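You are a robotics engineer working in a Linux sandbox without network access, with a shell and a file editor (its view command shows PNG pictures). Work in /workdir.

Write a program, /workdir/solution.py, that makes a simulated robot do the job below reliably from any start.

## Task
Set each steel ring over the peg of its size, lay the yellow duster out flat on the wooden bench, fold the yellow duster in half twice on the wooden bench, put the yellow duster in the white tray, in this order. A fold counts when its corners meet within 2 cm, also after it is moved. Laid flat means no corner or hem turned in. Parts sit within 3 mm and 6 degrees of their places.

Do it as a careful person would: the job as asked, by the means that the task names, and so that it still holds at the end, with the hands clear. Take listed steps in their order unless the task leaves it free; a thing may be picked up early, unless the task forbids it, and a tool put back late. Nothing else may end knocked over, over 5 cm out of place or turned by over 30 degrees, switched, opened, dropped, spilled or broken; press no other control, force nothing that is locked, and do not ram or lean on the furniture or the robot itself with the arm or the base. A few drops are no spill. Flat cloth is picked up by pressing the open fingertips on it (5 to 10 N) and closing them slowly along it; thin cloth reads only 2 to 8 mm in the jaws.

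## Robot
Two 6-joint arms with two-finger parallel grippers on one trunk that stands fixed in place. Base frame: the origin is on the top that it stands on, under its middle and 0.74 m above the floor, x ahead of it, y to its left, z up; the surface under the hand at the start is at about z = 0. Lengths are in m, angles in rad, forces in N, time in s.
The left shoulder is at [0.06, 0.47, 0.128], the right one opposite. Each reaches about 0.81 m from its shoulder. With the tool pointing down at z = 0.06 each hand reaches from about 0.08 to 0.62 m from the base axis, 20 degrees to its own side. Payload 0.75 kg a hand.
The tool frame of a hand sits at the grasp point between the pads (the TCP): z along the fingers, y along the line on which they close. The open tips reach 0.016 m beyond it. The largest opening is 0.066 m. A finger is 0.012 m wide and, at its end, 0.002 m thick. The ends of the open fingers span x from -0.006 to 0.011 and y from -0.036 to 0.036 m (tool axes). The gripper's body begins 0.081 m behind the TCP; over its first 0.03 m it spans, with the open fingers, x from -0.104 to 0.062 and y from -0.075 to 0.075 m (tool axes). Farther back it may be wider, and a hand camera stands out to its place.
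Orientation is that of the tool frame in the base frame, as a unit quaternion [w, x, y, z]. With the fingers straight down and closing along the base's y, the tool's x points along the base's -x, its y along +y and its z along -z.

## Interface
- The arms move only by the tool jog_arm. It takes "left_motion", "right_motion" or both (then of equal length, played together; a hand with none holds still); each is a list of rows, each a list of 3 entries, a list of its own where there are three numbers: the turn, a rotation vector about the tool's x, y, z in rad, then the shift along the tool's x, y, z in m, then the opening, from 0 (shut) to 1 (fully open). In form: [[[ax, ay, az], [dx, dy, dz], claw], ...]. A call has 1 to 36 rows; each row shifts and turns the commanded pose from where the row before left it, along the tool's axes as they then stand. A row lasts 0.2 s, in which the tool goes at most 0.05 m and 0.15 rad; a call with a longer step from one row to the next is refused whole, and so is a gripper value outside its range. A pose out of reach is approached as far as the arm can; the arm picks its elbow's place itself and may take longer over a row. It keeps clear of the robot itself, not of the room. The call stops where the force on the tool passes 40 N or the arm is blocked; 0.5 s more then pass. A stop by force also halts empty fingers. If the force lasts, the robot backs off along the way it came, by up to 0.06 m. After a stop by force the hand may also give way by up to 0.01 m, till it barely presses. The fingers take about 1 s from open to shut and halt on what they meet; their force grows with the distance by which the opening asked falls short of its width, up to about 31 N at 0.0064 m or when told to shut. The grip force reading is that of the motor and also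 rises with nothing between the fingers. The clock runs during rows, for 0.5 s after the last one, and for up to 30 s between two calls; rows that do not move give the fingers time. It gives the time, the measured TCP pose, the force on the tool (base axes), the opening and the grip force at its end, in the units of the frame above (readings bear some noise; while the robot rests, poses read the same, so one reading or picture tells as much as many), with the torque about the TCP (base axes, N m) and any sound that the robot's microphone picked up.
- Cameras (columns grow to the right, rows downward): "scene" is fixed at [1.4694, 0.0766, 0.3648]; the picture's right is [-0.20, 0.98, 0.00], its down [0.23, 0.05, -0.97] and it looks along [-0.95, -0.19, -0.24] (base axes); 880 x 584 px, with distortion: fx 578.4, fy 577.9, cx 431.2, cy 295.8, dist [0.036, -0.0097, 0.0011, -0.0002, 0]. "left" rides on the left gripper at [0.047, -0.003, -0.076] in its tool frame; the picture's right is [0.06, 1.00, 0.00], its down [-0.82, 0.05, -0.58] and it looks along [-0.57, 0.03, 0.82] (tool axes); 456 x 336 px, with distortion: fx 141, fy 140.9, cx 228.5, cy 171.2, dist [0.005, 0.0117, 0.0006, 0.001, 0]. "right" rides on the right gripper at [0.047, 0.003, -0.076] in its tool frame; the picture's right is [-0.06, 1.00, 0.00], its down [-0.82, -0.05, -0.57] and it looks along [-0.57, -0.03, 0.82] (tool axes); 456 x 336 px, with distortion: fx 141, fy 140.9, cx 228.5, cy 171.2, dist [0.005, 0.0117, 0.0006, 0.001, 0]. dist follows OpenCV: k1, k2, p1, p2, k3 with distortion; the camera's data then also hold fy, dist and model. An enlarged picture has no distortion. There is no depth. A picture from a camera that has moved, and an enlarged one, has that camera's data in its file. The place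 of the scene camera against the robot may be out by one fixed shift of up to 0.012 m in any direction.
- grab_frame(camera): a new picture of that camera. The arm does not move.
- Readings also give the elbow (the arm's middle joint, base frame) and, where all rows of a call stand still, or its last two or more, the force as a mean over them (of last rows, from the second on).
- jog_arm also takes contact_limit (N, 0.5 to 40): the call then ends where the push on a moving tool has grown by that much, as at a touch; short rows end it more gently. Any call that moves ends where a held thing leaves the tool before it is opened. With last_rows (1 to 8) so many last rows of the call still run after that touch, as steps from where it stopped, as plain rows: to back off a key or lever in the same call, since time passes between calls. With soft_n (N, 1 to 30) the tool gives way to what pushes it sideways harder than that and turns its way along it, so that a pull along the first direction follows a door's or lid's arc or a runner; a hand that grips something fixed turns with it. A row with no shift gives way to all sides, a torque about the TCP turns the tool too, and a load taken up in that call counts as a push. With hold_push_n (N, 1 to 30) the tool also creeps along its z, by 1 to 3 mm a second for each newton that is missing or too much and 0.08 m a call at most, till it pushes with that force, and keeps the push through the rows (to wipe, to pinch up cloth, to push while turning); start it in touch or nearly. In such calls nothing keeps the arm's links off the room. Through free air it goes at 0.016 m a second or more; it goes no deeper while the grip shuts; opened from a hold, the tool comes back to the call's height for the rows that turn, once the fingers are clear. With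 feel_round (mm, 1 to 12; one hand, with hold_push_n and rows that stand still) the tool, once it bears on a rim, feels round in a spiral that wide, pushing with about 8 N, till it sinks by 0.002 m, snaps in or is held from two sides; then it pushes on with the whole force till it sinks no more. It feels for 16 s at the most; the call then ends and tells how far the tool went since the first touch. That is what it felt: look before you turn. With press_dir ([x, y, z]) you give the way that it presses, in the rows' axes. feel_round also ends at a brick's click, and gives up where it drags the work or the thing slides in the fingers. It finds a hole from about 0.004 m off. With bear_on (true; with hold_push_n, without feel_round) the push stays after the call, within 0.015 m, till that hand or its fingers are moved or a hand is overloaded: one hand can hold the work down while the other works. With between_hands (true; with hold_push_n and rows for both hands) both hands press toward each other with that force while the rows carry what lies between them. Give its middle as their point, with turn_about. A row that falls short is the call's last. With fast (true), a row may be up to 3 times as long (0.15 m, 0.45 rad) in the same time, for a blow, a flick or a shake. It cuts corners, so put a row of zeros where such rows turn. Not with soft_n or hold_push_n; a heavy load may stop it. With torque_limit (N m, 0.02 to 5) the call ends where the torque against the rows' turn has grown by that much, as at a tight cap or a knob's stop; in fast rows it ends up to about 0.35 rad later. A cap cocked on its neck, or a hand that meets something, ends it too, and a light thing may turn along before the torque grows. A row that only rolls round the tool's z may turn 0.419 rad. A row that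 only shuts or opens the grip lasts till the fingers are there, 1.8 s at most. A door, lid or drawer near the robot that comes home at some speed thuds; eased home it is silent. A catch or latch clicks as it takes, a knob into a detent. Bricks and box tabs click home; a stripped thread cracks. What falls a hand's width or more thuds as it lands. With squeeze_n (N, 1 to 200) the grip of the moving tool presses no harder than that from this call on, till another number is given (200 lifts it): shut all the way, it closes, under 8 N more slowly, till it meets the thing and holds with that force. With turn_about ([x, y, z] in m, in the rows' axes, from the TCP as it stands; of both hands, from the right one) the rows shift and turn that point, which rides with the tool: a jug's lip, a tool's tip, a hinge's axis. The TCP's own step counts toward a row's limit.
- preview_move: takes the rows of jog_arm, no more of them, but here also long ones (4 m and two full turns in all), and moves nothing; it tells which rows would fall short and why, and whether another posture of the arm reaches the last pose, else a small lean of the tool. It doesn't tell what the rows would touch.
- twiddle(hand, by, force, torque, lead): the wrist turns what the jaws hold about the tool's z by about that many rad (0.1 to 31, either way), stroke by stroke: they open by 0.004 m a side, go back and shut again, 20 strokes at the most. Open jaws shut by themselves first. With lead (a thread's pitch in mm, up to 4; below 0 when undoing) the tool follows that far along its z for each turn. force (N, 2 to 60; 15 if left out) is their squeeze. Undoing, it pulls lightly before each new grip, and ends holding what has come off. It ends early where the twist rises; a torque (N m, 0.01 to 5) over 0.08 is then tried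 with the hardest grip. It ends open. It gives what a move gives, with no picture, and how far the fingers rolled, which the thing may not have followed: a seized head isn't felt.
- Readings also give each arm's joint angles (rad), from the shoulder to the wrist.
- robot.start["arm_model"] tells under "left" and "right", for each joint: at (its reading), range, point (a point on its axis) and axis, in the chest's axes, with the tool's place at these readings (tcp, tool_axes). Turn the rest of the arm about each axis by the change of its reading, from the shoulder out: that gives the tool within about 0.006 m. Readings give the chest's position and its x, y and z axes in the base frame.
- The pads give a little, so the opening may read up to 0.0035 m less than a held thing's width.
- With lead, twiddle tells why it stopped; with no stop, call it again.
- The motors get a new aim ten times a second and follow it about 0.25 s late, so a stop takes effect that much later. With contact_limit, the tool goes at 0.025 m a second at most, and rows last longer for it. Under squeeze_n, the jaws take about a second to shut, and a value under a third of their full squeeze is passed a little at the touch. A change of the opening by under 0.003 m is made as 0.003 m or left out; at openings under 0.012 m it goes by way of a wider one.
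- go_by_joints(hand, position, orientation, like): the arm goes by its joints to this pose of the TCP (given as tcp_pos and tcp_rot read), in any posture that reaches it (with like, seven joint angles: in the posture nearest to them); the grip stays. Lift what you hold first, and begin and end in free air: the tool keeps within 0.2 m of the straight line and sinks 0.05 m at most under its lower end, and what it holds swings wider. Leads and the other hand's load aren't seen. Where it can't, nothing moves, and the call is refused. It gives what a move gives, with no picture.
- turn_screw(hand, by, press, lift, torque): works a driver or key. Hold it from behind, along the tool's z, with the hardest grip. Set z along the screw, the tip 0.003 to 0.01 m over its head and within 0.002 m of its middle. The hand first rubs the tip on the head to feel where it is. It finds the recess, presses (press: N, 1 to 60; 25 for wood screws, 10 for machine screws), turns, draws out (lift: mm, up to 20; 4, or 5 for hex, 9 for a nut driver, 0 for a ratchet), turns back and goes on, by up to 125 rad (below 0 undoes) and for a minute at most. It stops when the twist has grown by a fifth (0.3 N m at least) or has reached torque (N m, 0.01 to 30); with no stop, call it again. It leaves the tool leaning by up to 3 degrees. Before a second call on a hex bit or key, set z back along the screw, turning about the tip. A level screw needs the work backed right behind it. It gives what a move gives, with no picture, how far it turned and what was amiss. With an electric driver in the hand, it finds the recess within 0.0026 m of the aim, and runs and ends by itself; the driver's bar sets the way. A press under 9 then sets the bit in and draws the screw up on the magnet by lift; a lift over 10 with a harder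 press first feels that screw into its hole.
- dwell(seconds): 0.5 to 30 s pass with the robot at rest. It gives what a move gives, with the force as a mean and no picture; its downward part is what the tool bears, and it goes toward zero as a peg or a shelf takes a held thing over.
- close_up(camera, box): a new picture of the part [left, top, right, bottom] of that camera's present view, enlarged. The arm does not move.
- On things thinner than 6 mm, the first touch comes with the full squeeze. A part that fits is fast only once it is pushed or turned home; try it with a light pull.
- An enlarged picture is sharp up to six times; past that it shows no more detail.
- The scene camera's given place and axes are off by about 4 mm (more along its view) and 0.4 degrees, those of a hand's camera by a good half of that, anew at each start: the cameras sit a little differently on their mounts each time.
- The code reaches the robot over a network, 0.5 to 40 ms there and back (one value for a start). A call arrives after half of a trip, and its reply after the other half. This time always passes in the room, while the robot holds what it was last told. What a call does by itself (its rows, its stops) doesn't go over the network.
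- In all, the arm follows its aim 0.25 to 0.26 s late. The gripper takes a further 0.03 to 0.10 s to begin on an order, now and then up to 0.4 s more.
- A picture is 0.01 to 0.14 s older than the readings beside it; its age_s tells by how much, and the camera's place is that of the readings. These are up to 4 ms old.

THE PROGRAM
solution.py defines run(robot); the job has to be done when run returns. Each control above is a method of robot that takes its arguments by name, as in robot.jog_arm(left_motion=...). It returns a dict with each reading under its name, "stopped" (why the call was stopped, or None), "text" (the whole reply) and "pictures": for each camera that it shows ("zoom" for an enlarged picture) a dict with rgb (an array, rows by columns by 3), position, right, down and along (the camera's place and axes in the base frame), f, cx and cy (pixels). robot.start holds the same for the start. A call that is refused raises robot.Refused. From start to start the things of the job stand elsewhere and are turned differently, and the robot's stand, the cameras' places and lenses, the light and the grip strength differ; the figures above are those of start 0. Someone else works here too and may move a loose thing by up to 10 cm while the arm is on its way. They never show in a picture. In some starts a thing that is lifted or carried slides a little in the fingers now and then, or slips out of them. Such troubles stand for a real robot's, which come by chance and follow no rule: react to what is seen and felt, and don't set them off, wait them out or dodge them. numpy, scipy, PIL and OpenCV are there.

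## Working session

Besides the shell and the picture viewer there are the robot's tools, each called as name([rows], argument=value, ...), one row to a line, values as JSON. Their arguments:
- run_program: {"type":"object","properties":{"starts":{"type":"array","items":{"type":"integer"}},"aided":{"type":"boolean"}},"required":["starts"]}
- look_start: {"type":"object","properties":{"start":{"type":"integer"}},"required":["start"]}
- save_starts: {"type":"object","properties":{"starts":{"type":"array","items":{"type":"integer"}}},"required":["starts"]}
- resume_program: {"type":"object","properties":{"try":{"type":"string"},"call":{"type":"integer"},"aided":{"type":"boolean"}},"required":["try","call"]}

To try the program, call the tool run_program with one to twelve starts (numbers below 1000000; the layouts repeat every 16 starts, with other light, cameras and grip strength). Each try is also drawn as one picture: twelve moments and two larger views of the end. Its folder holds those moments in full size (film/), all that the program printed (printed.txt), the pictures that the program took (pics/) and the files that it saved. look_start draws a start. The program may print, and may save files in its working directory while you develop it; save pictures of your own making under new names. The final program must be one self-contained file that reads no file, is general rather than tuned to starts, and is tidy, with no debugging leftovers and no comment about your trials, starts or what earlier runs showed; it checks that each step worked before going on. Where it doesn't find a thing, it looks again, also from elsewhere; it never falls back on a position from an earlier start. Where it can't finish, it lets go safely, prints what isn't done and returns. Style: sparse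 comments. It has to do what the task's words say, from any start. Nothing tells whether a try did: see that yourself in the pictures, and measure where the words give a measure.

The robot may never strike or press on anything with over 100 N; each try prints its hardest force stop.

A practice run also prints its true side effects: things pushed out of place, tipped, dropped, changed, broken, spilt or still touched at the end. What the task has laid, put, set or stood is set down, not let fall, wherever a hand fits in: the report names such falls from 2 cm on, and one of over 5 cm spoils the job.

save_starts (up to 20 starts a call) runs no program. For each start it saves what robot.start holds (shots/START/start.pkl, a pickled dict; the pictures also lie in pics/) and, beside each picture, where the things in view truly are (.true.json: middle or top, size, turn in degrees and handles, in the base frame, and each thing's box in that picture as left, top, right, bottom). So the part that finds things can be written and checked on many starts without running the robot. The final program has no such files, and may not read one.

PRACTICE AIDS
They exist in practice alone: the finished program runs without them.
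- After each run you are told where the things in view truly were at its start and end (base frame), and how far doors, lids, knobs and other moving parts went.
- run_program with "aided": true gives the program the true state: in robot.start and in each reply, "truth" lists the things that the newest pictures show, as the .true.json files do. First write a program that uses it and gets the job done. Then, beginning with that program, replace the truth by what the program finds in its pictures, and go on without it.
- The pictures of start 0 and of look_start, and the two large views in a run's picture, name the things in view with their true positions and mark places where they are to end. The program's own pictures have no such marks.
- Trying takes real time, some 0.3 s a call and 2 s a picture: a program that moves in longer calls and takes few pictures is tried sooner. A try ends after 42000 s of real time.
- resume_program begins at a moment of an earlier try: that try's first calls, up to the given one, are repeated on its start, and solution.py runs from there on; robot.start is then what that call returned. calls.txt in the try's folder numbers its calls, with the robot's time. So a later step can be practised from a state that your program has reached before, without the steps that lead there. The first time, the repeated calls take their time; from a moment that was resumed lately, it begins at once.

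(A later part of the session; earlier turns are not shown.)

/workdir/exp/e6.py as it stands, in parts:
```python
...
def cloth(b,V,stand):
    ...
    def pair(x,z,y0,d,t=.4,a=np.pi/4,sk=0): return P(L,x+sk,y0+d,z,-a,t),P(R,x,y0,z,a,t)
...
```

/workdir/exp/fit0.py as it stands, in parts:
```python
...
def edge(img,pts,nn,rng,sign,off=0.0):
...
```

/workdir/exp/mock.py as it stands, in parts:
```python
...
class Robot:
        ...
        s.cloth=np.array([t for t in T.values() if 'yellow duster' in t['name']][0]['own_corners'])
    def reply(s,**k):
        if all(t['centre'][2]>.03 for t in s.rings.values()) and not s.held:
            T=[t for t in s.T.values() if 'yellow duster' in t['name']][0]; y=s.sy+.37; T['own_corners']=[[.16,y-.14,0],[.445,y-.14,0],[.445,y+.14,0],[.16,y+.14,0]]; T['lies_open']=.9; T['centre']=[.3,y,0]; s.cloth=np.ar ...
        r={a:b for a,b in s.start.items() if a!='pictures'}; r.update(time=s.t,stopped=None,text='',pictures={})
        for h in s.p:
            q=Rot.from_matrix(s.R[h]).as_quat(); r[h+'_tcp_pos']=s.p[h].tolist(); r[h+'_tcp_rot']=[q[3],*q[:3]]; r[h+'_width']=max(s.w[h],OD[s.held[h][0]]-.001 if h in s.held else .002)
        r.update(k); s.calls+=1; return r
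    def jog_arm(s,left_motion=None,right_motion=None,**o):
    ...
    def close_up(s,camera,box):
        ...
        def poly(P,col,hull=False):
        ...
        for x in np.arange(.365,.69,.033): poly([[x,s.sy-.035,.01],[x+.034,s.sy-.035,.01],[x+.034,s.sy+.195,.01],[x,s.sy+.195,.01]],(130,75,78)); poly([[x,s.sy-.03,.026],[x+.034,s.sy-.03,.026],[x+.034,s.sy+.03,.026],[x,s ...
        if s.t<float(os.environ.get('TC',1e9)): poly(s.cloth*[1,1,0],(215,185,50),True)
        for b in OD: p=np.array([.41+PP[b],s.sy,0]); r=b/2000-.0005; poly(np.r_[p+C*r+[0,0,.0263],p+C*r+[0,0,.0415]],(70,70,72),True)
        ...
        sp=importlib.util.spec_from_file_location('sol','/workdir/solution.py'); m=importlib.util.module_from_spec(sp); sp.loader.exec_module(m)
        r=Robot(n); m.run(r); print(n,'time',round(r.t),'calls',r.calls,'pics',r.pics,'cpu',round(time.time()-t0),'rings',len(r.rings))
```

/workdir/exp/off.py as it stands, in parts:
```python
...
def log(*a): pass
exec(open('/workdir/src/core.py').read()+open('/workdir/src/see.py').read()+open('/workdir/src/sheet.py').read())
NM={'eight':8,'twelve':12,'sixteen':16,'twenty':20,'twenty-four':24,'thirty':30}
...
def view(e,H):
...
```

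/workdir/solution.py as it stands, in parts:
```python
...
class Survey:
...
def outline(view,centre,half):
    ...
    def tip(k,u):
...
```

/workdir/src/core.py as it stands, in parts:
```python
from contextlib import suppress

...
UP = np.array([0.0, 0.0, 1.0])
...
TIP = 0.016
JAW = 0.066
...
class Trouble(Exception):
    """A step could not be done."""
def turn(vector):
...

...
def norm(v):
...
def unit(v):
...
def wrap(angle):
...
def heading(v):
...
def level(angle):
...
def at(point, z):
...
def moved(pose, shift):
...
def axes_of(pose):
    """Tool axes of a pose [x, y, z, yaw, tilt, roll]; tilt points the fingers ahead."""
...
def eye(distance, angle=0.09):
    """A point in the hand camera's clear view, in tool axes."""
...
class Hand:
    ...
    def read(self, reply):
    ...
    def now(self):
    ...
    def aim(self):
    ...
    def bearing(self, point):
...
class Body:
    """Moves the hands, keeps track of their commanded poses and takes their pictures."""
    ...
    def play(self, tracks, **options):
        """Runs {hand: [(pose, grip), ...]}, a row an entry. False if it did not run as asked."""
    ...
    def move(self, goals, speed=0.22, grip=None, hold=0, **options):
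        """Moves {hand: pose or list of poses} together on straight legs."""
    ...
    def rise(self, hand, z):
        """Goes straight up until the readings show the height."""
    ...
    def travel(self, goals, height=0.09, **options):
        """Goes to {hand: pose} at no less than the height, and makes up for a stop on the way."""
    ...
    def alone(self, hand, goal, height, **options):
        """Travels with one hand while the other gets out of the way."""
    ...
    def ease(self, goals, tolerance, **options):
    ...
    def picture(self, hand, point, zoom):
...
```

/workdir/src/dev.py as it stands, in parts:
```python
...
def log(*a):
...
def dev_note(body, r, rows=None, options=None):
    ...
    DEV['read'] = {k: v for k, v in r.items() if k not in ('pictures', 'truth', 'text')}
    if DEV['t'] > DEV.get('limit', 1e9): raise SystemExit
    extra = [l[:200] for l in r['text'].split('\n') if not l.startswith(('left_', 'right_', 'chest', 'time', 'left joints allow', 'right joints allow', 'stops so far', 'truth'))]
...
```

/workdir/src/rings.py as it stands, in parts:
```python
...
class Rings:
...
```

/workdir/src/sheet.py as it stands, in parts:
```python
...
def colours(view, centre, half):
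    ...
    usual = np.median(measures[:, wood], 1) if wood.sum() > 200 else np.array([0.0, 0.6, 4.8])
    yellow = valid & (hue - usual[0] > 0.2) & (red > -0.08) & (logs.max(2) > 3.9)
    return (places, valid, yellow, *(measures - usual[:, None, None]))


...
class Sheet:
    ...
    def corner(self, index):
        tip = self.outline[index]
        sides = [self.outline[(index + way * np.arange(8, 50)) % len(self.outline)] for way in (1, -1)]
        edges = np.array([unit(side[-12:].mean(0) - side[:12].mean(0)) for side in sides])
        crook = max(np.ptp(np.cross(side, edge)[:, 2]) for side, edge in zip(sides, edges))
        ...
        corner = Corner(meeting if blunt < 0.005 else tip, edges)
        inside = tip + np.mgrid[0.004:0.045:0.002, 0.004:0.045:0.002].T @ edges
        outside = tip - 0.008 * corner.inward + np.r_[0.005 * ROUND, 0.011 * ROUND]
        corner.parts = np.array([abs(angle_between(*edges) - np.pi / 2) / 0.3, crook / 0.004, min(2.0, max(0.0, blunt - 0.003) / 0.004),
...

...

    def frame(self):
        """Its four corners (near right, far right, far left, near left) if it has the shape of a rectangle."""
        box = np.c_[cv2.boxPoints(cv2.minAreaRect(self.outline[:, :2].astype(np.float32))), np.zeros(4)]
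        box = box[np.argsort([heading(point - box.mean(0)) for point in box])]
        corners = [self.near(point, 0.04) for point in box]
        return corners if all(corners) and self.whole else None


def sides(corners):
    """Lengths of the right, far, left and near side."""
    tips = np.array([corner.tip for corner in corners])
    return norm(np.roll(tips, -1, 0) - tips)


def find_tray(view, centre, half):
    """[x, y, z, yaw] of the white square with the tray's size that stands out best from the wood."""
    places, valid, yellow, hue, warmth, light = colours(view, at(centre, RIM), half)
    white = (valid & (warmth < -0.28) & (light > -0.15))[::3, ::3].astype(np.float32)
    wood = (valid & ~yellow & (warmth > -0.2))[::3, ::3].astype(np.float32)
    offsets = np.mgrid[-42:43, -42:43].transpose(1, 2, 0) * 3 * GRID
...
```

View /tmp/a.png

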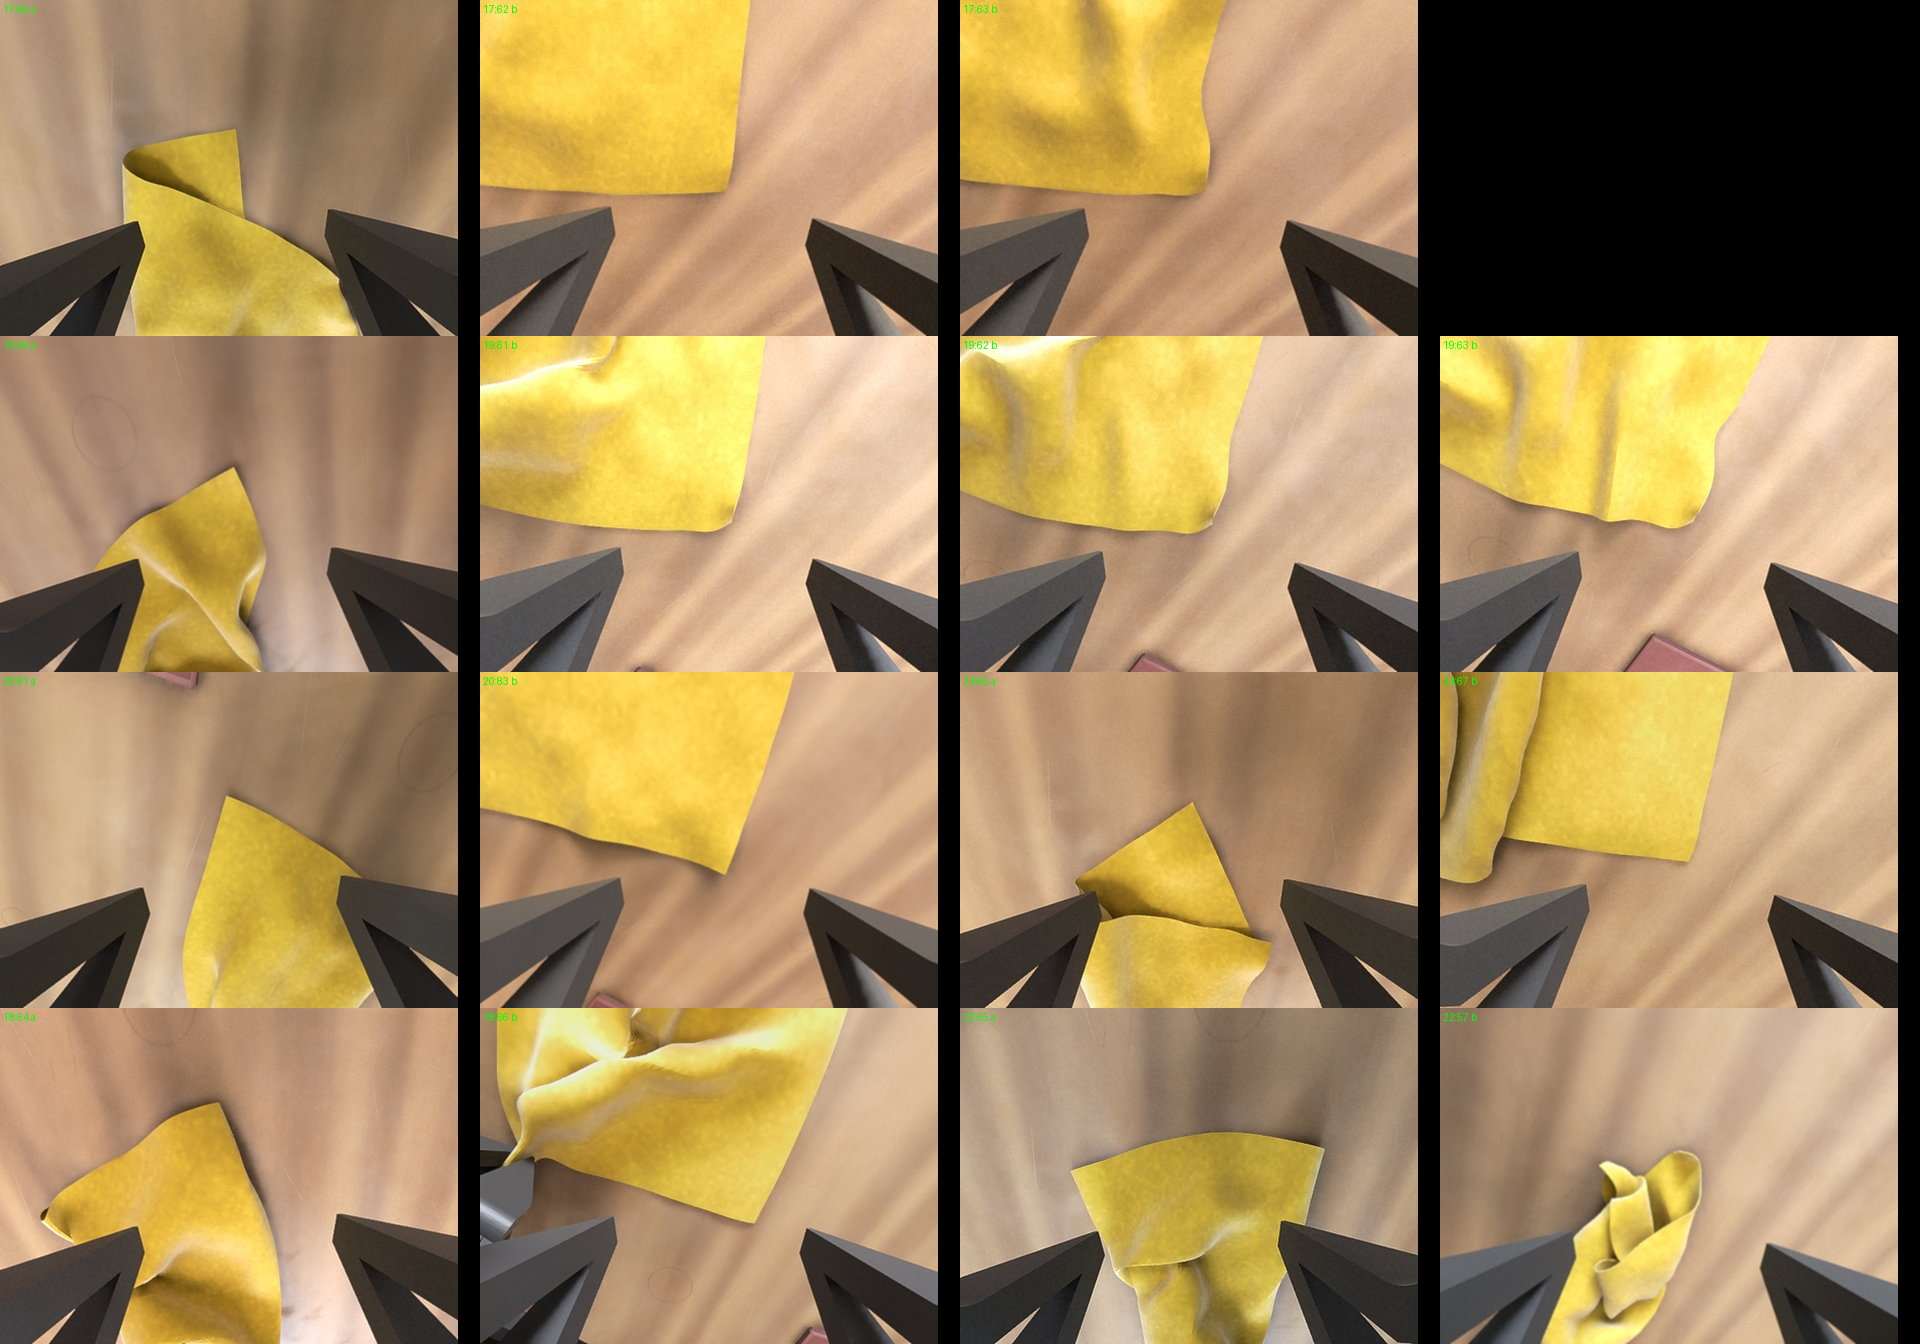

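```bash
cd /workdir && python3 - <<'E'
def sub(path, old, new):
    s=open(path).read(); assert s.count(old)==1,(path,old,s.count(old)); open(path,'w').write(s.replace(old,new))
S='src/sheet.py'
sub(S,'''    yellow = valid & (hue - usual[0] > 0.2) & (red > -0.08) & (logs.max(2) > 3.9)
    return (places, valid, yellow,''','''    shown = view.inside(view.project(places))
    yellow = shown & (hue - usual[0] > 0.2) & (red > -0.08) & (logs.max(2) > np.where(valid, 3.9, 4.5))
    plain = shown & (measures[1] - usual[1] > -0.15) & (measures[2] - usual[2] > -0.35)
    return (places, valid | yellow | plain, yellow,''')
sub(S,'np.arange(8, 50)','np.arange(6, 36)')
sub(S,'side[-12:].mean(0) - side[:12].mean(0)','side[-10:].mean(0) - side[:10].mean(0)')
sub(S,'np.mgrid[0.004:0.045:0.002, 0.004:0.045:0.002]','np.mgrid[0.004:0.03:0.002, 0.004:0.03:0.002]')
sub(S,'tip - 0.008 * corner.inward + np.r_[0.005 * ROUND, 0.011 * ROUND]','tip - 0.011 * corner.inward + np.r_[0.004 * ROUND, 0.009 * ROUND]')
s=open(S).read()
a=s.index('    def frame(self)'); b=s.index('def find_tray')
s=s[:a]+'''    def frame(self):
        """The corners of the rectangle round it: near right, far right, far left, near left."""
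        box = np.c_[cv2.boxPoints(cv2.minAreaRect(self.outline[:, :2].astype(np.float32))), np.zeros(4)]
        box = box[np.argsort([heading(point - box.mean(0)) for point in box])]
        return [Corner(box[i], unit(box[[i - 3, i - 1]] - box[i]), 9.0) for i in range(4)]

    def four(self):
        """Its own corners in the frame's order, with the frame's edges."""
        found = [self.near(corner.tip, 0.035) or corner for corner in self.frame()]
        return [Corner(own.tip, corner.edges, own.flaw) for own, corner in zip(found, self.frame())]


def sides(corners):
    """Lengths of the right, far, left and near side."""
    tips = np.array([corner.tip for corner in corners])
    return norm(np.roll(tips, -1, 0) - tips)


'''+s[b:]
open(S,'w').write(s)
E
cat > src/cloth.py <<'E'


NEAR = 0.15
AHEAD, LEFT = level(0.0), level(np.pi / 2)
LOOKOUTS = ((0.3, 0.1), (0.55, 0.1), (0.5, 0.35), (0.4, -0.15))


def across(hand, corner, forward):
    """The yaw that closes the jaws along a corner's middle line and points most nearly forward."""
    yaws = heading(corner.inward) + np.array([0.5, -0.5]) * np.pi
    return max(yaws, key=lambda yaw: level(yaw) @ forward - 9 * (abs(wrap(yaw - hand.bearing(corner.tip))) > 2.6))


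def tips_at(hand, point, yaw, tilt=0.0, roll=0.0, loose=True):
    """A pose with the lower edge of the fingertips at the point."""
    pose = hand.pose(np.array(point), yaw, tilt, (0.0, 0.0, TIP), 0.006, roll, loose)
    return moved(pose, -axes_of(pose)[:, 0] * np.clip(0.025 * pose[4], -0.005, 0.005))


def over(hand, corner, forward, depth, z=0.0, lean=0.0):
    """A pose with the fingertips that far inside a corner, leaning so that they point inward."""
    yaw = across(hand, corner, forward)
    roll = lean * np.sign(level(yaw + np.pi / 2) @ corner.inward)
    return tips_at(hand, at(corner.tip + depth * corner.inward, z), yaw, roll=roll, loose=lean > 0.3)


def strain(hand, corner, forward):
    """How far the tool has to tilt to pinch a corner."""
    try:
        return abs(over(hand, corner, forward, 0.01)[4])
    except Trouble:
        return np.pi


class Duster:
    """Lays the duster flat, folds it twice and puts it in the tray."""

    def __init__(self, body, lane):
        self.body, self.lane = body, lane
        self.spot = np.array([0.46, lane, 0.0])
        self.floor = {hand: 0.001 for hand in body.hands}
        self.depth = {}
        self.folds = 0
        self.openings = 0
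        self.tray = None
        self.done = False

    def run(self):
        for _ in range(30):
            try:
                self.step(self.overview())
            except Trouble as trouble:
                print("Trying again:", trouble)
                log('TROUBLE', trouble)  # dev
                self.let_go()
            if self.done:
                return

    def step(self, sheet):
        corners, size = sheet.four(), sides(sheet.frame())
        lengths = sides(corners)
        dev_sheet(self, sheet)  # dev
        if sheet.area > V['area'] and lengths.min() > V['side'] and max(corner.flaw for corner in corners) < V['flaw']:
            self.first_fold(corners)
        elif self.folds == 1 and size[0] < 0.19 and size[1] < 0.33 and sheet.area > 0.42:
            self.second_fold(corners)
        elif self.folds == 2 and size.max() < 0.2 and sheet.area > 0.2:
            if self.tray is not None and abs((sheet.outline - self.tray[:3]) @ turn(self.tray[3] * UP)).max() < TRAY + 0.005:
                self.done = True
            else:
                self.stow(corners)
        else:
            self.folds = 0
            self.spread(sheet)

    def look(self, spot, distance, **options):
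        hand = self.body.left
        pose = hand.pose(spot, -np.pi / 2, 0.0, eye(distance, 0.13), loose=True)
        if self.body.right.grip:
            self.body.alone(hand, pose, 0.1, grip=JAW)
        else:
            self.body.travel({hand: pose}, 0.1, grip=JAW)
        return self.body.picture(hand, spot, 0.75 / distance)

    def overview(self):
        DEV['tag'] = f'over{self.folds}'  # dev
        for spot in (self.spot, *(at(place, 0.0) for place in LOOKOUTS)):
            with suppress(Trouble):
                for distance in ((0.5, 0.44, 0.32)[self.folds], 0.5, 0.53):
                    sheet = Sheet(self.look(spot, distance), spot, 0.3, 0.002 + 0.002 * self.folds)
                    spot = self.spot = sheet.middle
                    if sheet.whole:
                        break
                return sheet
        raise Trouble("the duster is not to be seen")

    def follow(self, legs, **options):
        """Moves the hands that hold the duster along a list of {hand: pose}."""
        if not self.body.move({hand: [leg[hand] for leg in legs] for hand in legs[0]}, **options):
            raise Trouble("the duster slipped or an arm was held up")

    def let_go(self):
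        body = self.body
        holding = [hand for hand in body.hands if hand.grip < 0.1]
        if holding:
            middle = np.mean([hand.tips for hand in holding], 0)
            shift = at(np.clip(middle[:2] - [0.7 * middle[2], 0], [0.2, self.lane - 0.1], [0.42, self.lane + 0.15]) - middle[:2], 0.0)
            with suppress(Trouble):
                self.follow([{hand: tips_at(hand, at(hand.tips + shift, 0.04), hand.aim[3]) for hand in holding}])
            body.move({hand: hand.aim for hand in holding}, grip=0.03)
            self.spot = at(middle + shift, 0.0) + 0.08 * AHEAD
        for hand in body.hands:
            body.rise(hand, 0.08)

    def take(self, corners, forward, opening=0.033, layers=1, aside=0.0):
        """Looks closely at {hand: corner} and pinches each, or the place that far along its edge."""
        body, seen = self.body, dict(corners)
        for attempt in range(3):
            places = {hand: corner.beside(forward[hand], aside) for hand, corner in corners.items()}
            centres = {hand: (place.tip + corners[hand].tip) / 2 + 0.015 * place.inward for hand, place in places.items()}
            body.travel({hand: hand.pose(centres[hand], across(hand, place, forward[hand]), spot=eye(0.19 + aside, 0.17), loose=True)
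                         for hand, place in places.items()}, grip=JAW, hold=1)
            for hand, corner in corners.items():
                DEV['tag'] = f"take {DEV['step']}"  # dev
                close = Sheet(body.picture(hand, centres[hand], 2.2), corner.tip, 0.1, 0.0015 * layers).near(corner.tip, 0.045)
                if close is None:
                    raise Trouble("a corner of the duster is not where it was")
                dev_tip(hand, corner, close)  # dev
                seen[hand] = Corner(close.tip, corner.edges if layers > 1 else close.edges)
            self.pinch({hand: seen[hand].beside(forward[hand], aside) for hand in corners}, forward, opening, layers, 6.5 + 2 * attempt)
            corners = {hand: seen[hand] for hand in corners if hand.width < 0.0008}
            if not corners:
                return seen
            opening += 0.005
        raise Trouble("the duster cannot be pinched there")

    def pinch(self, corners, forward, opening, layers, push):
        """Presses one finger on the duster and one on the bench beside it, shuts them and lifts."""
        body, gap = self.body, 0.004 + 0.0005 * (layers - 1)
        poses = {hand: over(hand, corner, forward[hand], opening / 2 - gap, lean=0.04 + (layers - 1) * 0.0016 / opening)
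                 for hand, corner in corners.items()}
        body.ease({hand: moved(pose, (0.008 + 0.003 * layers) * UP) for hand, pose in poses.items()}, 0.003, grip=opening)
        body.move({hand: moved(hand.aim, (pose[2] + 0.001 * layers + self.floor[hand] - hand.now[2]) * UP)
                   for hand, pose in poses.items()}, speed=0.04)
        for _ in range(6):
            light = [hand for hand in poses if hand.force[2] < push]
            if light:
                body.move({hand: moved(hand.aim, -(push + 2.5 - max(2.0, hand.force[2])) / 2500 * UP) for hand in light})
        info = {hand: f'off {((hand.now - pose)[:3] * 1000).round(1)} F {hand.force[2]}' for hand, pose in poses.items()}  # dev
        for hand, pose in poses.items():
            self.depth[hand] = 0.65 * opening
            if layers == 1:
                self.floor[hand] = np.clip(hand.now[2] - pose[2] - 0.0008, self.floor[hand] - 0.006, self.floor[hand] + 0.002)
        shares = np.r_[np.linspace(0, 1, int(opening / 0.006) + 2)[1:], 1, 1]
        if not body.play({hand: [(moved(hand.aim, corner.inward * opening * (V['share'] - 0.5) * share), (1 - share) * opening / JAW) for share in shares]
                          for hand, corner in corners.items()}):
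            body.move({hand: hand.aim for hand in corners}, grip=0.0)
        body.move({hand: [moved(hand.aim, 0.016 * UP + 0.004 * corner.inward), moved(hand.aim, 0.05 * UP + 0.025 * corner.inward)]
                   for hand, corner in corners.items()}, speed=0.1)
        for hand in poses: dev_pinch(body, hand, opening, info[hand])  # dev

    def set_down(self, corners, forward, z):
        """Lays the held tips at {hand: corner} and lets them unbend outward."""
        body = self.body
        lift, lean, opening = {'plain': (0.004, 0.0, 0.03), 'lean': (0.007, 0.55, 0.014), 'wipe': (0.012, 0.0, 0.014)}[V['release']]
        poses = {hand: over(hand, corner, forward[hand], self.depth[hand], z + lift + self.floor[hand], lean) for hand, corner in corners.items()}
        self.follow([{hand: moved(pose, 0.012 * UP) for hand, pose in poses.items()}], speed=0.12)
        self.follow([{hand: moved(pose, (hand.aim - hand.now)[:3]) for hand, pose in poses.items()}], speed=0.08)
        dev_down(body, poses)  # dev
        body.move({hand: hand.aim for hand in poses}, grip=opening + max(hand.width for hand in poses) - 0.0015)
        away = {hand: -0.035 * (corner.inward if V['release'] == 'wipe' else axes_of(hand.aim)[:, 2]) for hand, corner in corners.items()}
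        body.move({hand: [moved(hand.aim, shift), moved(hand.aim, shift + 0.04 * UP)] for hand, shift in away.items()}, speed=0.08)

    def spread(self, sheet):
        left, right = self.body.hands
        pairs = []
        for ours, theirs in permutations(sheet.corners, 2):
            hem, length = unit(ours.tip - theirs.tip), norm(ours.tip - theirs.tip)
            facing = min((theirs.edges @ hem).max(), (ours.edges @ -hem).max())
            if 0.24 < length < 0.31 and hem[1] > -0.1 and facing > 0.9 and max(ours.flaw, theirs.flaw) < 3.6:
                cost = ours.flaw + theirs.flaw + 100 * max(0.0, SIDE - 0.005 - length) + 2 * (1 - hem[1]) - 1.5 * (ours.tip + theirs.tip)[0]
                if max(strain(left, ours, -hem), strain(right, theirs, hem)) < 0.6:
                    pairs.append((cost, ours, theirs, hem))
        if pairs:
            _, ours, theirs, hem = min(pairs, key=lambda pair: pair[0])
            DEV['step'] = 'pair'  # dev
            seen = self.take({left: ours, right: theirs}, {left: -hem, right: hem})
            self.lay_out(norm(seen[left].tip - seen[right].tip))
        else:
            self.open_up(sheet)

    def open_up(self, sheet):
        """Gets two neighbouring corners into the hands, from any heap."""
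        body, (left, right) = self.body, self.body.hands
        self.openings += 1
        toward = level(left.bearing(sheet.middle))
        corners = [corner for corner in sheet.corners if strain(left, corner, toward) < 0.5 and corner.flaw < 9]
        if not corners or self.openings % 4 == 0:
            hand = min(body.hands, key=lambda hand: norm(hand.shoulder - sheet.middle))
            toward = level(hand.bearing(sheet.middle))
            inward = np.cross(UP, toward)
            DEV['step'] = 'middle'  # dev
            body.alone(hand, hand.pose(at(sheet.middle, 0.1)), 0.1)
            self.pinch({hand: Corner(sheet.middle - 0.024 * inward, [inward, inward])}, {hand: toward}, 0.06, 5, 7.0)
            self.trail(hand)
            self.let_go()
            return
        corner = min(corners, key=lambda corner: corner.flaw + 12 * norm(corner.tip - left.shoulder))
        DEV['step'] = 'first'  # dev
        self.take({left: corner}, {left: toward}, aside=0.04 * (self.openings % 2 == 0 and corner.flaw < 3))
        self.trail(left)

        DEV['step'], DEV['tag'] = 'trail', 'trail'  # dev
        spot = at(left.tips, 0.0) - 0.31 * LEFT
        body.travel({right: right.pose(spot, np.pi / 2, 0.0, eye(0.33, 0.1), loose=True)}, grip=JAW)
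        sheet = Sheet(body.picture(right, spot, 2.0), spot, 0.2)
        dev_cloth('trail')  # dev
        corner = min(sheet.corners, key=lambda corner: corner.flaw - 70 * norm(corner.tip - left.tips), default=None)
        if corner is None:
            raise Trouble("no corner trails")
        corner = self.take({right: corner}, {right: level(0.5)})[right]
        width = min(0.375, norm(corner.tip - left.tips) - 0.012)
        yaw = np.clip(right.aim[3], -0.3, 0.8)
        self.drape(width, min(0.26, SIDE ** 2 / (width + 0.03) - 0.011), {left: (-1.2, -1.57), right: (yaw, yaw)})
        body.move({left: left.aim}, grip=0.03)

        DEV['step'], DEV['tag'] = 'apex', 'apex'  # dev
        spot = np.array([0.3, self.lane, 0.0])
        sheet = Sheet(self.look(spot, 0.42), spot, 0.25)
        dev_cloth('apex')  # dev
        held = at(right.tips, 0.0)
        corners = [corner for corner in sheet.corners if 0.19 < norm(corner.tip - held) < 0.3 and corner.tip[0] > NEAR + 0.09]
        corner = min(corners, key=lambda corner: corner.flaw - 30 * corner.tip[0], default=None)
        if corner is None:
            raise Trouble("no second corner shows")
        corner = self.take({left: corner}, {left: unit(held - corner.tip)})[left]
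        self.lay_out(norm(corner.tip - held) + 0.018)

    def trail(self, hand):
        """Lets the duster hang from one hand and draws it out on the bench, so that a corner trails."""
        yaw = -hand.sign * np.pi / 2
        start = hand.tips
        path = [((start[0] + 0.27) / 2, start[1], 0.2, 0.3), (0.27, -0.12 * hand.sign, 0.43, 0.9), (0.26, -0.13 * hand.sign, 0.4, 0.9),
                (0.25, 0.03 * hand.sign, 0.345, 0.7), (0.25, 0.22 * hand.sign, 0.195, 0.5), (0.25, 0.41 * hand.sign, 0.04, 0.4)]
        if hand is self.body.right:
            path = path[:3] + [(0.25, -0.05, 0.2, 0.5), (0.25, -0.2, 0.04, 0.3)]
        self.follow([{hand: tips_at(hand, point[:3], yaw, point[3])} for point in path], speed=0.2)

    def drape(self, width, length, yaws):
        """Hangs the duster between the hands and draws it down on the bench toward the robot."""
        def both(x, z, share, tilt):
            return {hand: tips_at(hand, (x, self.lane + hand.sign * width / 2, z), np.interp(share, (0, 1), yaws[hand]),
                                  tilt * abs(np.sin(yaws[hand][0]))) for hand in yaws}

        knee = NEAR + length - 0.047
        middle = np.mean([hand.tips[0] for hand in yaws])
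        self.follow([both((middle + 0.35) / 2, 0.16, 0, 0.3), both(knee + 0.03, length + 0.06, 0, 0.7),
                     both(knee + V['run'] - 0.01, length + 0.055, 0, 0.9)], hold=1)
        dev_hang(self.body)  # dev
        self.follow([both(knee + V['run'], length + 0.024, 0, 0.9), both(knee, length - 0.037, 0.15, 0.7),
                     both((knee + NEAR) / 2 + 0.01, length / 2, 0.55, 0.4), both(NEAR + 0.025, 0.035, 1, 0.1)], speed=V['speed'])

    def lay_out(self, hem):
        """Lays the duster out from two corners that were seen that far apart."""
        left, right = self.body.hands
        inset = sum(self.depth.values()) / np.sqrt(2)
        width = min(SIDE - 0.002, hem + 0.015) - inset
        self.drape(width, SIDE - 0.007, {left: (-1.15, -2.3), right: (1.15, 2.3)})
        corners = {hand: Corner((NEAR, self.lane + hand.sign * (width + inset) / 2), [AHEAD, -hand.sign * LEFT]) for hand in (left, right)}
        self.set_down(corners, {left: -LEFT, right: LEFT}, 0.0)
        self.spot = np.array([NEAR + SIDE / 2, self.lane, 0.0])
        DEV['lays'] += 1; V.update(dict(area=0.85, side=0.24, flaw=5.5) if DEV['lays'] >= 4 else {})  # dev

    def first_fold(self, corners):
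        left, right = self.body.hands
        hem = unit(corners[2].tip - corners[1].tip)
        self.folds = 0
        DEV['step'] = 'fold1'  # dev
        self.fold({left: corners[2], right: corners[1]}, {left: corners[3], right: corners[0]}, {left: -hem, right: hem}, 0.033, 0.0)
        self.spot = np.average([corner.tip for corner in corners], 0, [3, 1, 1, 3])

    def second_fold(self, corners):
        hand = self.body.left
        DEV['step'] = 'fold2'  # dev
        self.fold({hand: corners[0]}, {hand: corners[3]}, {hand: unit(corners[1].tip - corners[0].tip)}, 0.04, V['aside'])
        self.spot = np.average([corner.tip for corner in corners], 0, [1, 1, 3, 3])

    def fold(self, corners, targets, forward, opening, aside):
        """Takes {hand: corner} over to {hand: target}, which it keeps in sight."""
        layers = 2 ** self.folds
        self.take(corners, forward, opening, layers, aside)
        starts = {hand: (hand.tips, hand.aim[3]) for hand in corners}

        def arc(share, z):
            poses = {}
            for hand, (start, yaw) in starts.items():
                end = targets[hand].beside(forward[hand], aside)
                point = start + (end.tip + self.depth[hand] * end.inward - start) * share
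                poses[hand] = tips_at(hand, at(point, z), yaw + wrap(across(hand, end, forward[hand]) - yaw) * share)
            return poses

        for legs in (((0.2, 0.112), (0.43, 0.135), (0.64, 0.115)), ((0.82, 0.075), (0.92, 0.052))):
            self.follow([arc(*leg) for leg in legs], speed=0.14, hold=1)
            for hand, target in targets.items():
                DEV['tag'] = f"mid {DEV['step']}"  # dev
                with suppress(Trouble):
                    seen = Sheet(self.body.picture(hand, target.tip, 2.0), target.tip, 0.08, 0.0015 * layers).near(target.tip, 0.04)
                    dev_tip(hand, target, seen)  # dev
                    if seen and seen.flaw < 6 and seen.inward @ target.inward > 0.8:
                        targets[hand] = Corner(seen.tip, target.edges)
        self.set_down({hand: target.beside(forward[hand], aside) for hand, target in targets.items()}, forward, 0.002 * layers)
        self.folds += 1

    def see_tray(self):
        DEV['tag'] = 'tray'  # dev
        for place in ((0.55, self.lane + 0.25), (0.45, 0.42), (0.55, 0.1)):
            spot = at(place, 0.0)
            self.tray = find_tray(self.look(spot, 0.42), spot, 0.3)
            if self.tray is not None:
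                return
        raise Trouble("the tray is not to be seen")

    def stow(self, corners):
        """Carries the packet by the corner where all its layers meet and draws it down along the tray's diagonal."""
        hand, corner = self.body.left, corners[3]
        self.see_tray()
        forward = {hand: np.cross(corner.inward, UP)}
        DEV['step'] = 'stow'  # dev
        self.take({hand: corner}, forward, V['stow'], 4)
        start, yaw = hand.tips, hand.aim[3]
        self.follow([{hand: tips_at(hand, at(start + run * corner.inward, z), yaw)} for run, z in ((0.04, 0.13), (0.07, 0.24))], speed=0.14)

        def along(run, z):
            return {hand: tips_at(hand, at(self.tray[:3] + run * level(self.tray[3] - np.pi / 4), z), self.tray[3] - 0.75 * np.pi)}

        self.follow([along(0.0, 0.27)], speed=0.16, hold=1)
        DEV['tag'] = 'carry'; dev_hang(self.body)  # dev
        tray = find_tray(self.body.picture(hand, self.tray[:3], 1.0), self.tray[:3], 0.24)
        if tray is not None and norm(tray[:2] - self.tray[:2]) > 0.012:
            self.tray = tray
        self.follow([along(*leg) for leg in ((0.12, 0.24), (0.12, 0.19), (0.05, 0.15), (-0.04, 0.06), (-0.06, 0.04))], speed=0.14)
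        edges = np.array([level(self.tray[3]), level(self.tray[3] - np.pi / 2)])
        self.set_down({hand: Corner(self.tray[:3] - edges.sum(0) * SIDE / 4, edges)}, forward, 0.009)
        self.spot = self.tray[:3]
E
cat >> src/dev.py <<'E'
DEV.update(step='', lays=0)
V = dict(area=0.95, side=0.275, flaw=4.0, share=1.0, release='lean', run=0.2, speed=0.18, aside=0.04, stow=0.045)
def dev_cloth(tag=''):
    T = dev_truth('yellow duster')
    if T is None: return None
    c = np.array(T['own_corners'])
    log('DUSTER', tag, 'open', T['lies_open'], 'top', T['top_z'], 'own', (c * 1000).round().astype(int).tolist(), 'sides', (np.linalg.norm(c-np.roll(c,-1,0),axis=1) * 1000).round().astype(int), 'diag', (np.linalg.norm(c[:2]-c[2:],axis=1) * 1000).round().astype(int))
    return T
def dev_sheet(D, sheet):
    c = sheet.four()
    log('SHEET', f"t={DEV['t']:.0f} folds", D.folds, 'area %.3f' % sheet.area, sheet.whole, 'box', (sides(sheet.frame())[:2] * 1000).round(), 'sides', (sides(c) * 1000).round(), 'flaws', [round(float(k.flaw), 1) for k in c], 'all', [(int(k.tip[0] * 1000), int(k.tip[1] * 1000), round(float(k.flaw), 1)) for k in sheet.corners])
    dev_cloth('sheet')
def dev_tip(hand, guess, seen):
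    log('TIP', DEV['tag'], hand.side, (guess.tip[:2] * 1000).round(), *([None] if seen is None else ['moved', ((seen.tip - guess.tip)[:2] * 1000).round(), 'in', round(np.degrees(heading(seen.inward))), 'flaw', round(seen.flaw, 1), seen.parts.round(1)]))
def dev_pinch(body, hand, opening, info):
    DEV['tag'] = 'up ' + DEV['step']; body.picture(hand, hand.tips - 0.03 * UP, 2.2)
    log('PINCH', DEV['step'], hand.side, round(opening * 1000), info, 'w', round(hand.width * 1000, 1), 'OK' if hand.width > 0.0008 else 'FAIL')
    T = dev_truth('yellow duster')
    if T: log('   corners from tips', ((np.array(T['own_corners']) - hand.tips) * 1000).round().astype(int).tolist())
def dev_down(body, poses):
    for h, p in poses.items(): log('DOWN', DEV['step'], h.side, ((h.now - p)[:3] * 1000).round(1), h.force, 'w', round(h.width * 1000, 1))
    dev_scene(body, np.mean([h.tips for h in poses], 0) + [0.05, 0, 0], 3, 'down ' + DEV['step']); dev_cloth('down ' + DEV['step'])
def dev_hang(body):
    tag = DEV['tag']; dev_scene(body, np.mean([h.tips for h in body.hands if h.grip < 0.1], 0) - 0.13 * UP, 2.2, 'hang ' + DEV['step']); dev_cloth('hang ' + DEV['step']); DEV['tag'] = tag
E
sed -i 's/^from contextlib import suppress$/from contextlib import suppress\nfrom itertools import permutations/' src/core.py
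sed -i "s/    if DEV\['t'\] > DEV.get('limit', 1e9): raise SystemExit/    if time.time() - _T0 > DEV.get('limit', 1e9): raise SystemExit/" src/dev.py
cat > exp/m1.py <<'E'


ORDER = [32, 33, 34, 35, 36, 37, 38, 39, 41, 42, 45, 46]
def variant(i):
    V.update(area=0.95, side=0.275, flaw=4.0, share=(1.0, 0.5)[i % 2], release=('lean', 'plain', 'wipe', 'lean')[i // 3 % 4], aside=(0.04, 0.07, 0.0)[i % 3],
             run=(0.2, 0.14)[i // 2 % 2], speed=(0.18, 0.1)[i // 4 % 2], stow=(0.042, 0.054)[(i + 1) // 2 % 2]); DEV['lays'] = 0; log('V', V)
def run(robot):
    body = Body(robot); DEV['truth'] = robot.start.get('truth'); DEV['limit'] = 105 * 60; i = ORDER.index(START) if START in ORDER else 0
    rings = Rings(body)
    try:
        try: rings.run()
        except Exception: log(traceback.format_exc()); print(traceback.format_exc()[-150:])
        log('SEATED', rings.seated, DEV['t'], 'OFF', None if dev_peg(30) is None else rings.stand.place[:3] - dev_peg(30))
        duster = Duster(body, rings.stand.place[1] + 0.385)
        for cycle in range(3):
            variant(i + 5 * cycle); duster.done = False; duster.folds = 0; duster.openings = 0
            duster.run(); log('DONE', duster.done, DEV['t'])
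            if time.time() - _T0 > 70 * 60 or DEV.get('once'): break
    except SystemExit: pass
    except Exception: log(traceback.format_exc()); print(traceback.format_exc()[-150:])
E
cat > build.sh <<'E'
#!/bin/sh
# build.sh MAIN
cd /workdir && cat src/core.py src/dev.py src/see.py src/sheet.py src/rings.py src/cloth.py $1 > solution.py
E
chmod +x build.sh; ./build.sh exp/m1.py
python3 - <<'E'
def sub(path, old, new):
    s=open(path).read(); assert s.count(old)==1,(path,old,s.count(old)); open(path,'w').write(s.replace(old,new))
M='/workdir/exp/mock.py'
s=open(M).read()
a=s.index("        if all(t['centre'][2]>.03"); b=s.index("        r={a:b for a,b in s.start")
s=s[:a]+"""        s.cloth_step()
"""+s[b:]
s=s.replace("    def reply(s,**k):","""        s.state=0; s.was={h:False for h in s.p}; s.tray=np.array(T.get('duster tray',dict(centre=[.595,s.sy+.65]))['centre'][:2])
        c=s.cloth.mean(0); s.cloth=c+np.array([[-.09,.04,0],[0,-.08,0],[.07,0,0],[.02,.09,0]])
    def cloth_step(s):
        shut={h:s.w[h]<.005 and h not in s.held for h in s.p}; L,R=[s.p[h]+.016*s.R[h][:,2] for h in s.p]; y=s.sy+.385; a=.1445; st=s.state
        opened=s.was['left'] and not shut['left']; s.was=shut; P=None
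        if st==0 and shut['left'] and L[1]>.38 and L[2]<.08: P=[L[:2],L[:2]+[-.06,-.3],L[:2]+[0,-.37],L[:2]+[.07,-.3]]
        elif st==1 and opened: P=[R[:2]-[0,.02],[.37,y+.01],L[:2]]
        elif st==2 and opened: P=[[.15,y-.1],[.36,y-a],[.36,y+a],[.18,y+.1]]
        elif st==3 and opened: P=[[.15,y-a],[.439,y-a],[.439,y+a],[.15,y+a]]
        elif st==4 and opened: P=[[.15,y-a],[.295,y-a],[.295,y+a],[.15,y+a]]
        elif st==5 and opened: P=[[.15,y],[.295,y],[.295,y+a],[.15,y+a]]
        elif st==6 and opened: P=s.tray+np.array([[-1,-1],[1,-1],[1,1],[-1,1]])*.072
        if P is not None: s.state+=1; s.cloth=np.c_[np.array(P),np.zeros(len(P))]
    def reply(s,**k):""")
s=s.replace("        r.update(k); s.calls+=1","            r[h+'_force']=[0,0,12. if s.p[h][2]<.0175 and not s.held else 0]\n        r.update(k); s.calls+=1")
s=s.replace("        if s.t<float(os.environ.get('TC',1e9)): poly(s.cloth*[1,1,0],(215,185,50),True)","""        for q in np.ndindex(4,4): poly(np.c_[s.tray-.11+(np.array([[0,0],[1,0],[1,1],[0,1]])+q)*.055,[.022]*4],(230,228,225))
        poly(s.cloth*[1,1,0],(215,185,50),True)""")
s=s.replace("r=Robot(n); m.run(r);","r=Robot(n); getattr(m,'DEV',{})['once']=1; m.run(r);").replace("'rings',len(r.rings))","'rings',len(r.rings),'cloth state',r.state)")
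open(M,'w').write(s)
E
time python3 exp/mock.py 32 41 2>&1 | tail -30; grep -vE "^  \[|^  pic|^   " /tmp/mock/000_start32/log.txt | tail -70 | cut -c1-200
```

```text
32 time 292 calls 288 pics 96 cpu 17 rings 6 cloth state 7
Trying again: the duster is not to be seen
Trying again: the duster is not to be seen
Trying again: the duster is not to be seen
Trying again: the duster is not to be seen
Trying again: the duster is not to be seen
Trying again: the duster is not to be seen
Trying again: the duster is not to be seen
Trying again: the duster is not to be seen
Trying again: the duster is not to be seen
Trying again: the duster is not to be seen
Trying again: the duster is not to be seen
Trying again: the duster is not to be seen
Trying again: the duster is not to be seen
Trying again: the duster is not to be seen
Trying again: the duster is not to be seen
Trying again: the duster is not to be seen
Trying again: the duster is not to be seen
Trying again: the duster is not to be seen
Trying again: the duster is not to be seen
Trying again: the duster is not to be seen
Trying again: the duster is not to be seen
Trying again: the duster is not to be seen
Trying again: the duster is not to be seen
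Trying again: the duster is not to be seen
Trying again: the duster is not to be seen
Trying again: the duster is not to be seen
Trying again: the duster is not to be seen
Trying again: the duster is not to be seen
41 time 383 calls 352 pics 148 cpu 19 rings 6 cloth state 4
HELD 12 score 0.96 was [ 0.2 -0.  12. ] 4.6 seen [ 0.  -0.  12.1] 15.7 lean [-0.2 -0.4] relerr [ 0.2  0.  -0.1] ringz -0.1 tilt 0
OVER 12 [-0.2 -0.  11.1] 0
PLACED 12 score 0.97 off [-0.2 -0. ] z 40.3 tilt 0.1 true [-0.2 -0.  -9.7] 0
GRASP right 30 [ 0.6519 -0.1899  0.017 ] tilt 0 swing 0 tool 18 err [-0.1  0.1  0. ] 0
HELD 30 score 0.9 was [ 0.6 -0.  11.9] 18.3 seen [ 0.5  0.1 12. ] 18.1 lean [ 0.1 -0.2] relerr [ 0.3  0.2 -0. ] ringz -0.0 tilt 0
OVER 30 [-0.3 -0.2 11.1] 0
PLACED 30 score 0.96 off [-0.2 -0.1] z 40.3 tilt 0.2 true [-0.3 -0.2 -9.7] 0
GRASP left 20 [0.5849 0.052  0.007 ] tilt 0 swing 0 tool 23 err [-0.1  0.   0. ] 0
GRASP right 20 [ 0.2599 -0.04    0.007 ] tilt 0 swing 0 tool 0 err [-0.1  0.1  0. ] 0
HELD 20 score 0.87 was [ 0.  0. 12.] 0.0 seen [-0.2 -0.  12.3] -0.2 lean [ 0.  -0.3] relerr [ 0.1 -0.1 -0.3] ringz -0.3 tilt 0
OVER 20 [-0.1  0.2 11.3] 0
PLACED 20 score 0.96 off [-0.1 -0. ] z 40.3 tilt 0.1 true [-0.1  0.2 -9.7] 0
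SEATED {8, 12, 16, 20, 24, 30} 125.70000000000012 OFF [ 0.      0.0002 -0.    ]
V {'area': 0.95, 'side': 0.275, 'flaw': 4.0, 'share': 1.0, 'release': 'lean', 'run': 0.2, 'speed': 0.18, 'aside': 0.04, 'stow': 0.042}
SHEET t=128 folds 0 area 0.177 True box [121. 152.] sides [111. 104. 124. 155.] flaws [1.2, 1.5, 0.5, 1.0] all [(476, 48, 1.2), (548, 134, 1.5), (496, 224, 0.5), (383, 172, 1.0)]
DUSTER sheet open 0.23 top 0.054 own [[460, 45, 1], [412, 153, 1], [454, 189, 1], [581, 144, 1]] sides [118  55 135 156] diag [144 169]
TIP take first left [384. 173.] moved [ 3. -0.] in -14 flaw 0.9 [0.7 0.1 0.  0.1 0.  0. ]
PINCH first left 33 off [-0.  -0.  -0.8] F 12.0 w 2.0 OK
DUSTER trail open 0.23 top 0.054 own [[460, 45, 1], [412, 153, 1], [454, 189, 1], [581, 144, 1]] sides [118  55 135 156] diag [144 169]
TIP take trail right [250.  35.] moved [-0. -0.] in 88 flaw 0.5 [0.3 0.1 0.  0.1 0.  0. ]
PINCH trail right 33 off [ 0.   0.  -0.8] F 12.0 w 2.0 OK
DUSTER hang trail open 0.23 top 0.054 own [[460, 45, 1], [412, 153, 1], [454, 189, 1], [581, 144, 1]] sides [118  55 135 156] diag [144 169]
DUSTER apex open 0.23 top 0.054 own [[460, 45, 1], [412, 153, 1], [454, 189, 1], [581, 144, 1]] sides [118  55 135 156] diag [144 169]
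TIP take apex left [371.  96.] moved [-1. -0.] in -176 flaw 0.3 [0.1 0.2 0.  0.1 0.  0. ]
PINCH apex left 33 off [-0.  -0.  -0.6] F 12.0 w 2.0 OK
DUSTER hang apex open 0.23 top 0.054 own [[460, 45, 1], [412, 153, 1], [454, 189, 1], [581, 144, 1]] sides [118  55 135 156] diag [144 169]
DOWN apex left [-0.  0. -0.] [0 0 0] w 2.0
DOWN apex right [-0.  0. -0.] [0 0 0] w 2.0
DUSTER down apex open 0.23 top 0.054 own [[460, 45, 1], [412, 153, 1], [454, 189, 1], [581, 144, 1]] sides [118  55 135 156] diag [144 169]
SHEET t=194 folds 0 area 0.591 True box [214. 289.] sides [214. 293. 214. 289.] flaws [9.0, 1.2, 1.1, 9.0] all [(146, -16, 0.6), (361, -62, 1.2), (361, 230, 1.1), (178, 186, 1.7)]
DUSTER sheet open 0.23 top 0.054 own [[460, 45, 1], [412, 153, 1], [454, 189, 1], [581, 144, 1]] sides [118  55 135 156] diag [144 169]
TIP take pair left [361. 231.] moved [-3. -2.] in -128 flaw 0.9 [0.8 0.1 0.  0.1 0.  0. ]
TIP take pair right [362. -62.] moved [-3.  3.] in 129 flaw 0.9 [0.7 0.1 0.  0.1 0.  0. ]
PINCH pair left 33 off [-0.  -0.  -0.4] F 12.0 w 2.0 OK
PINCH pair right 33 off [ 0.   0.  -0.6] F 12.0 w 2.0 OK
DUSTER hang pair open 0.23 top 0.054 own [[460, 45, 1], [412, 153, 1], [454, 189, 1], [581, 144, 1]] sides [118  55 135 156] diag [144 169]
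DOWN pair left [-0.  0. -0.] [0 0 0] w 2.0
DOWN pair right [-0.  0. -0.] [0 0 0] w 2.0
DUSTER down pair open 0.23 top 0.054 own [[460, 45, 1], [412, 153, 1], [454, 189, 1], [581, 144, 1]] sides [118  55 135 156] diag [144 169]
SHEET t=218 folds 0 area 1.030 True box [294. 294.] sides [294. 294. 291. 294.] flaws [0.3, 0.3, 0.2, 0.1] all [(147, -63, 0.3), (441, -63, 0.3), (439, 230, 0.2), (149, 230, 0.1)]
DUSTER sheet open 0.23 top 0.054 own [[460, 45, 1], [412, 153, 1], [454, 189, 1], [581, 144, 1]] sides [118  55 135 156] diag [144 169]
TIP take fold1 left [440. 231.] moved [-1. -1.] in -135 flaw 0.1 [0.  0.  0.  0.1 0.  0. ]
TIP take fold1 right [441. -63.] moved [-3.  4.] in 135 flaw 0.1 [0.  0.  0.  0.1 0.  0. ]
PINCH fold1 left 33 off [-0.  -0.  -0.2] F 12.0 w 2.0 OK
PINCH fold1 right 33 off [ 0.  -0.  -0.4] F 12.0 w 2.0 OK
TIP mid fold1 left [149. 231.] moved [ 1. -1.] in -45 flaw 0.1 [0.  0.  0.  0.1 0.  0. ]
TIP mid fold1 right [148. -63.] moved [3. 4.] in 45 flaw 0.1 [0.  0.  0.  0.1 0.  0. ]
TIP mid fold1 left [150. 230.] moved [ 1. -1.] in -45 flaw 0.1 [0.  0.  0.  0.1 0.  0. ]
TIP mid fold1 right [150. -59.] moved [ 1. -0.] in 45 flaw 0.1 [0.  0.  0.  0.1 0.  0. ]
DOWN fold1 left [-0.  0. -0.] [0 0 0] w 2.0
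DOWN fold1 right [-0.  0. -0.] [0 0 0] w 2.0
DUSTER down fold1 open 0.23 top 0.054 own [[460, 45, 1], [412, 153, 1], [454, 189, 1], [581, 144, 1]] sides [118  55 135 156] diag [144 169]
SHEET t=240 folds 1 area 0.509 True box [148. 289.] sides [148. 290. 145. 289.] flaws [0.8, 0.3, 0.1, 0.1] all [(147, -60, 0.8), (296, -60, 0.3), (294, 229, 0.1), (149, 229, 0.1)]
DUSTER sheet open 0.23 top 0.054 own [[460, 45, 1], [412, 153, 1], [454, 189, 1], [581, 144, 1]] sides [118  55 135 156] diag [144 169]
TIP take fold2 left [148. -60.] moved [2. 1.] in 45 flaw 0.1 [0.  0.  0.  0.1 0.  0. ]
PINCH fold2 left 40 off [-0. -0.  1.] F 12.0 w 2.0 OK
TIP mid fold2 left [149. 229.] moved [ 1. -1.] in -45 flaw 0.1 [0.  0.  0.  0.1 0.  0. ]
TIP mid fold2 left [150. 229.] moved [-0. -1.] in -45 flaw 0.1 [0.  0.  0.  0.1 0.  0. ]
DOWN fold2 left [-0. -0.  0.] [0 0 0] w 2.0
DUSTER down fold2 open 0.23 top 0.054 own [[460, 45, 1], [412, 153, 1], [454, 189, 1], [581, 144, 1]] sides [118  55 135 156] diag [144 169]
SHEET t=262 folds 2 area 0.246 True box [144. 143.] sides [144. 143. 144. 142.] flaws [0.1, 0.1, 0.1, 0.1] all [(150, 86, 0.1), (294, 86, 0.1), (294, 228, 0.1), (150, 228, 0.1)]
DUSTER sheet open 0.23 top 0.054 own [[460, 45, 1], [412, 153, 1], [454, 189, 1], [581, 144, 1]] sides [118  55 135 156] diag [144 169]
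TIP take stow left [150. 229.] moved [1. 0.] in -45 flaw 0.1 [0.  0.  0.  0.1 0.  0. ]
PINCH stow left 42 off [-0.  -0.   0.2] F 12.0 w 2.0 OK
DUSTER hang stow open 0.23 top 0.054 own [[460, 45, 1], [412, 153, 1], [454, 189, 1], [581, 144, 1]] sides [118  55 135 156] diag [144 169]
DOWN stow left [ 0. -0.  0.] [0 0 0] w 2.0
DUSTER down stow open 0.23 top 0.054 own [[460, 45, 1], [412, 153, 1], [454, 189, 1], [581, 144, 1]] sides [118  55 135 156] diag [144 169]
SHEET t=292 folds 2 area 0.239 True box [142. 142.] sides [142. 142. 141. 141.] flaws [4.2, 4.8, 4.4, 4.3] all [(512, 288, 4.2), (654, 288, 4.8), (653, 430, 4.4), (512, 429, 4.3)]
DUSTER sheet open 0.23 top 0.054 own [[460, 45, 1], [412, 153, 1], [454, 189, 1], [581, 144, 1]] sides [118  55 135 156] diag [144 169]
DONE True 292.1999999999999
real	0m36.994s
user	0m35.845s
sys	0m1.060s
```

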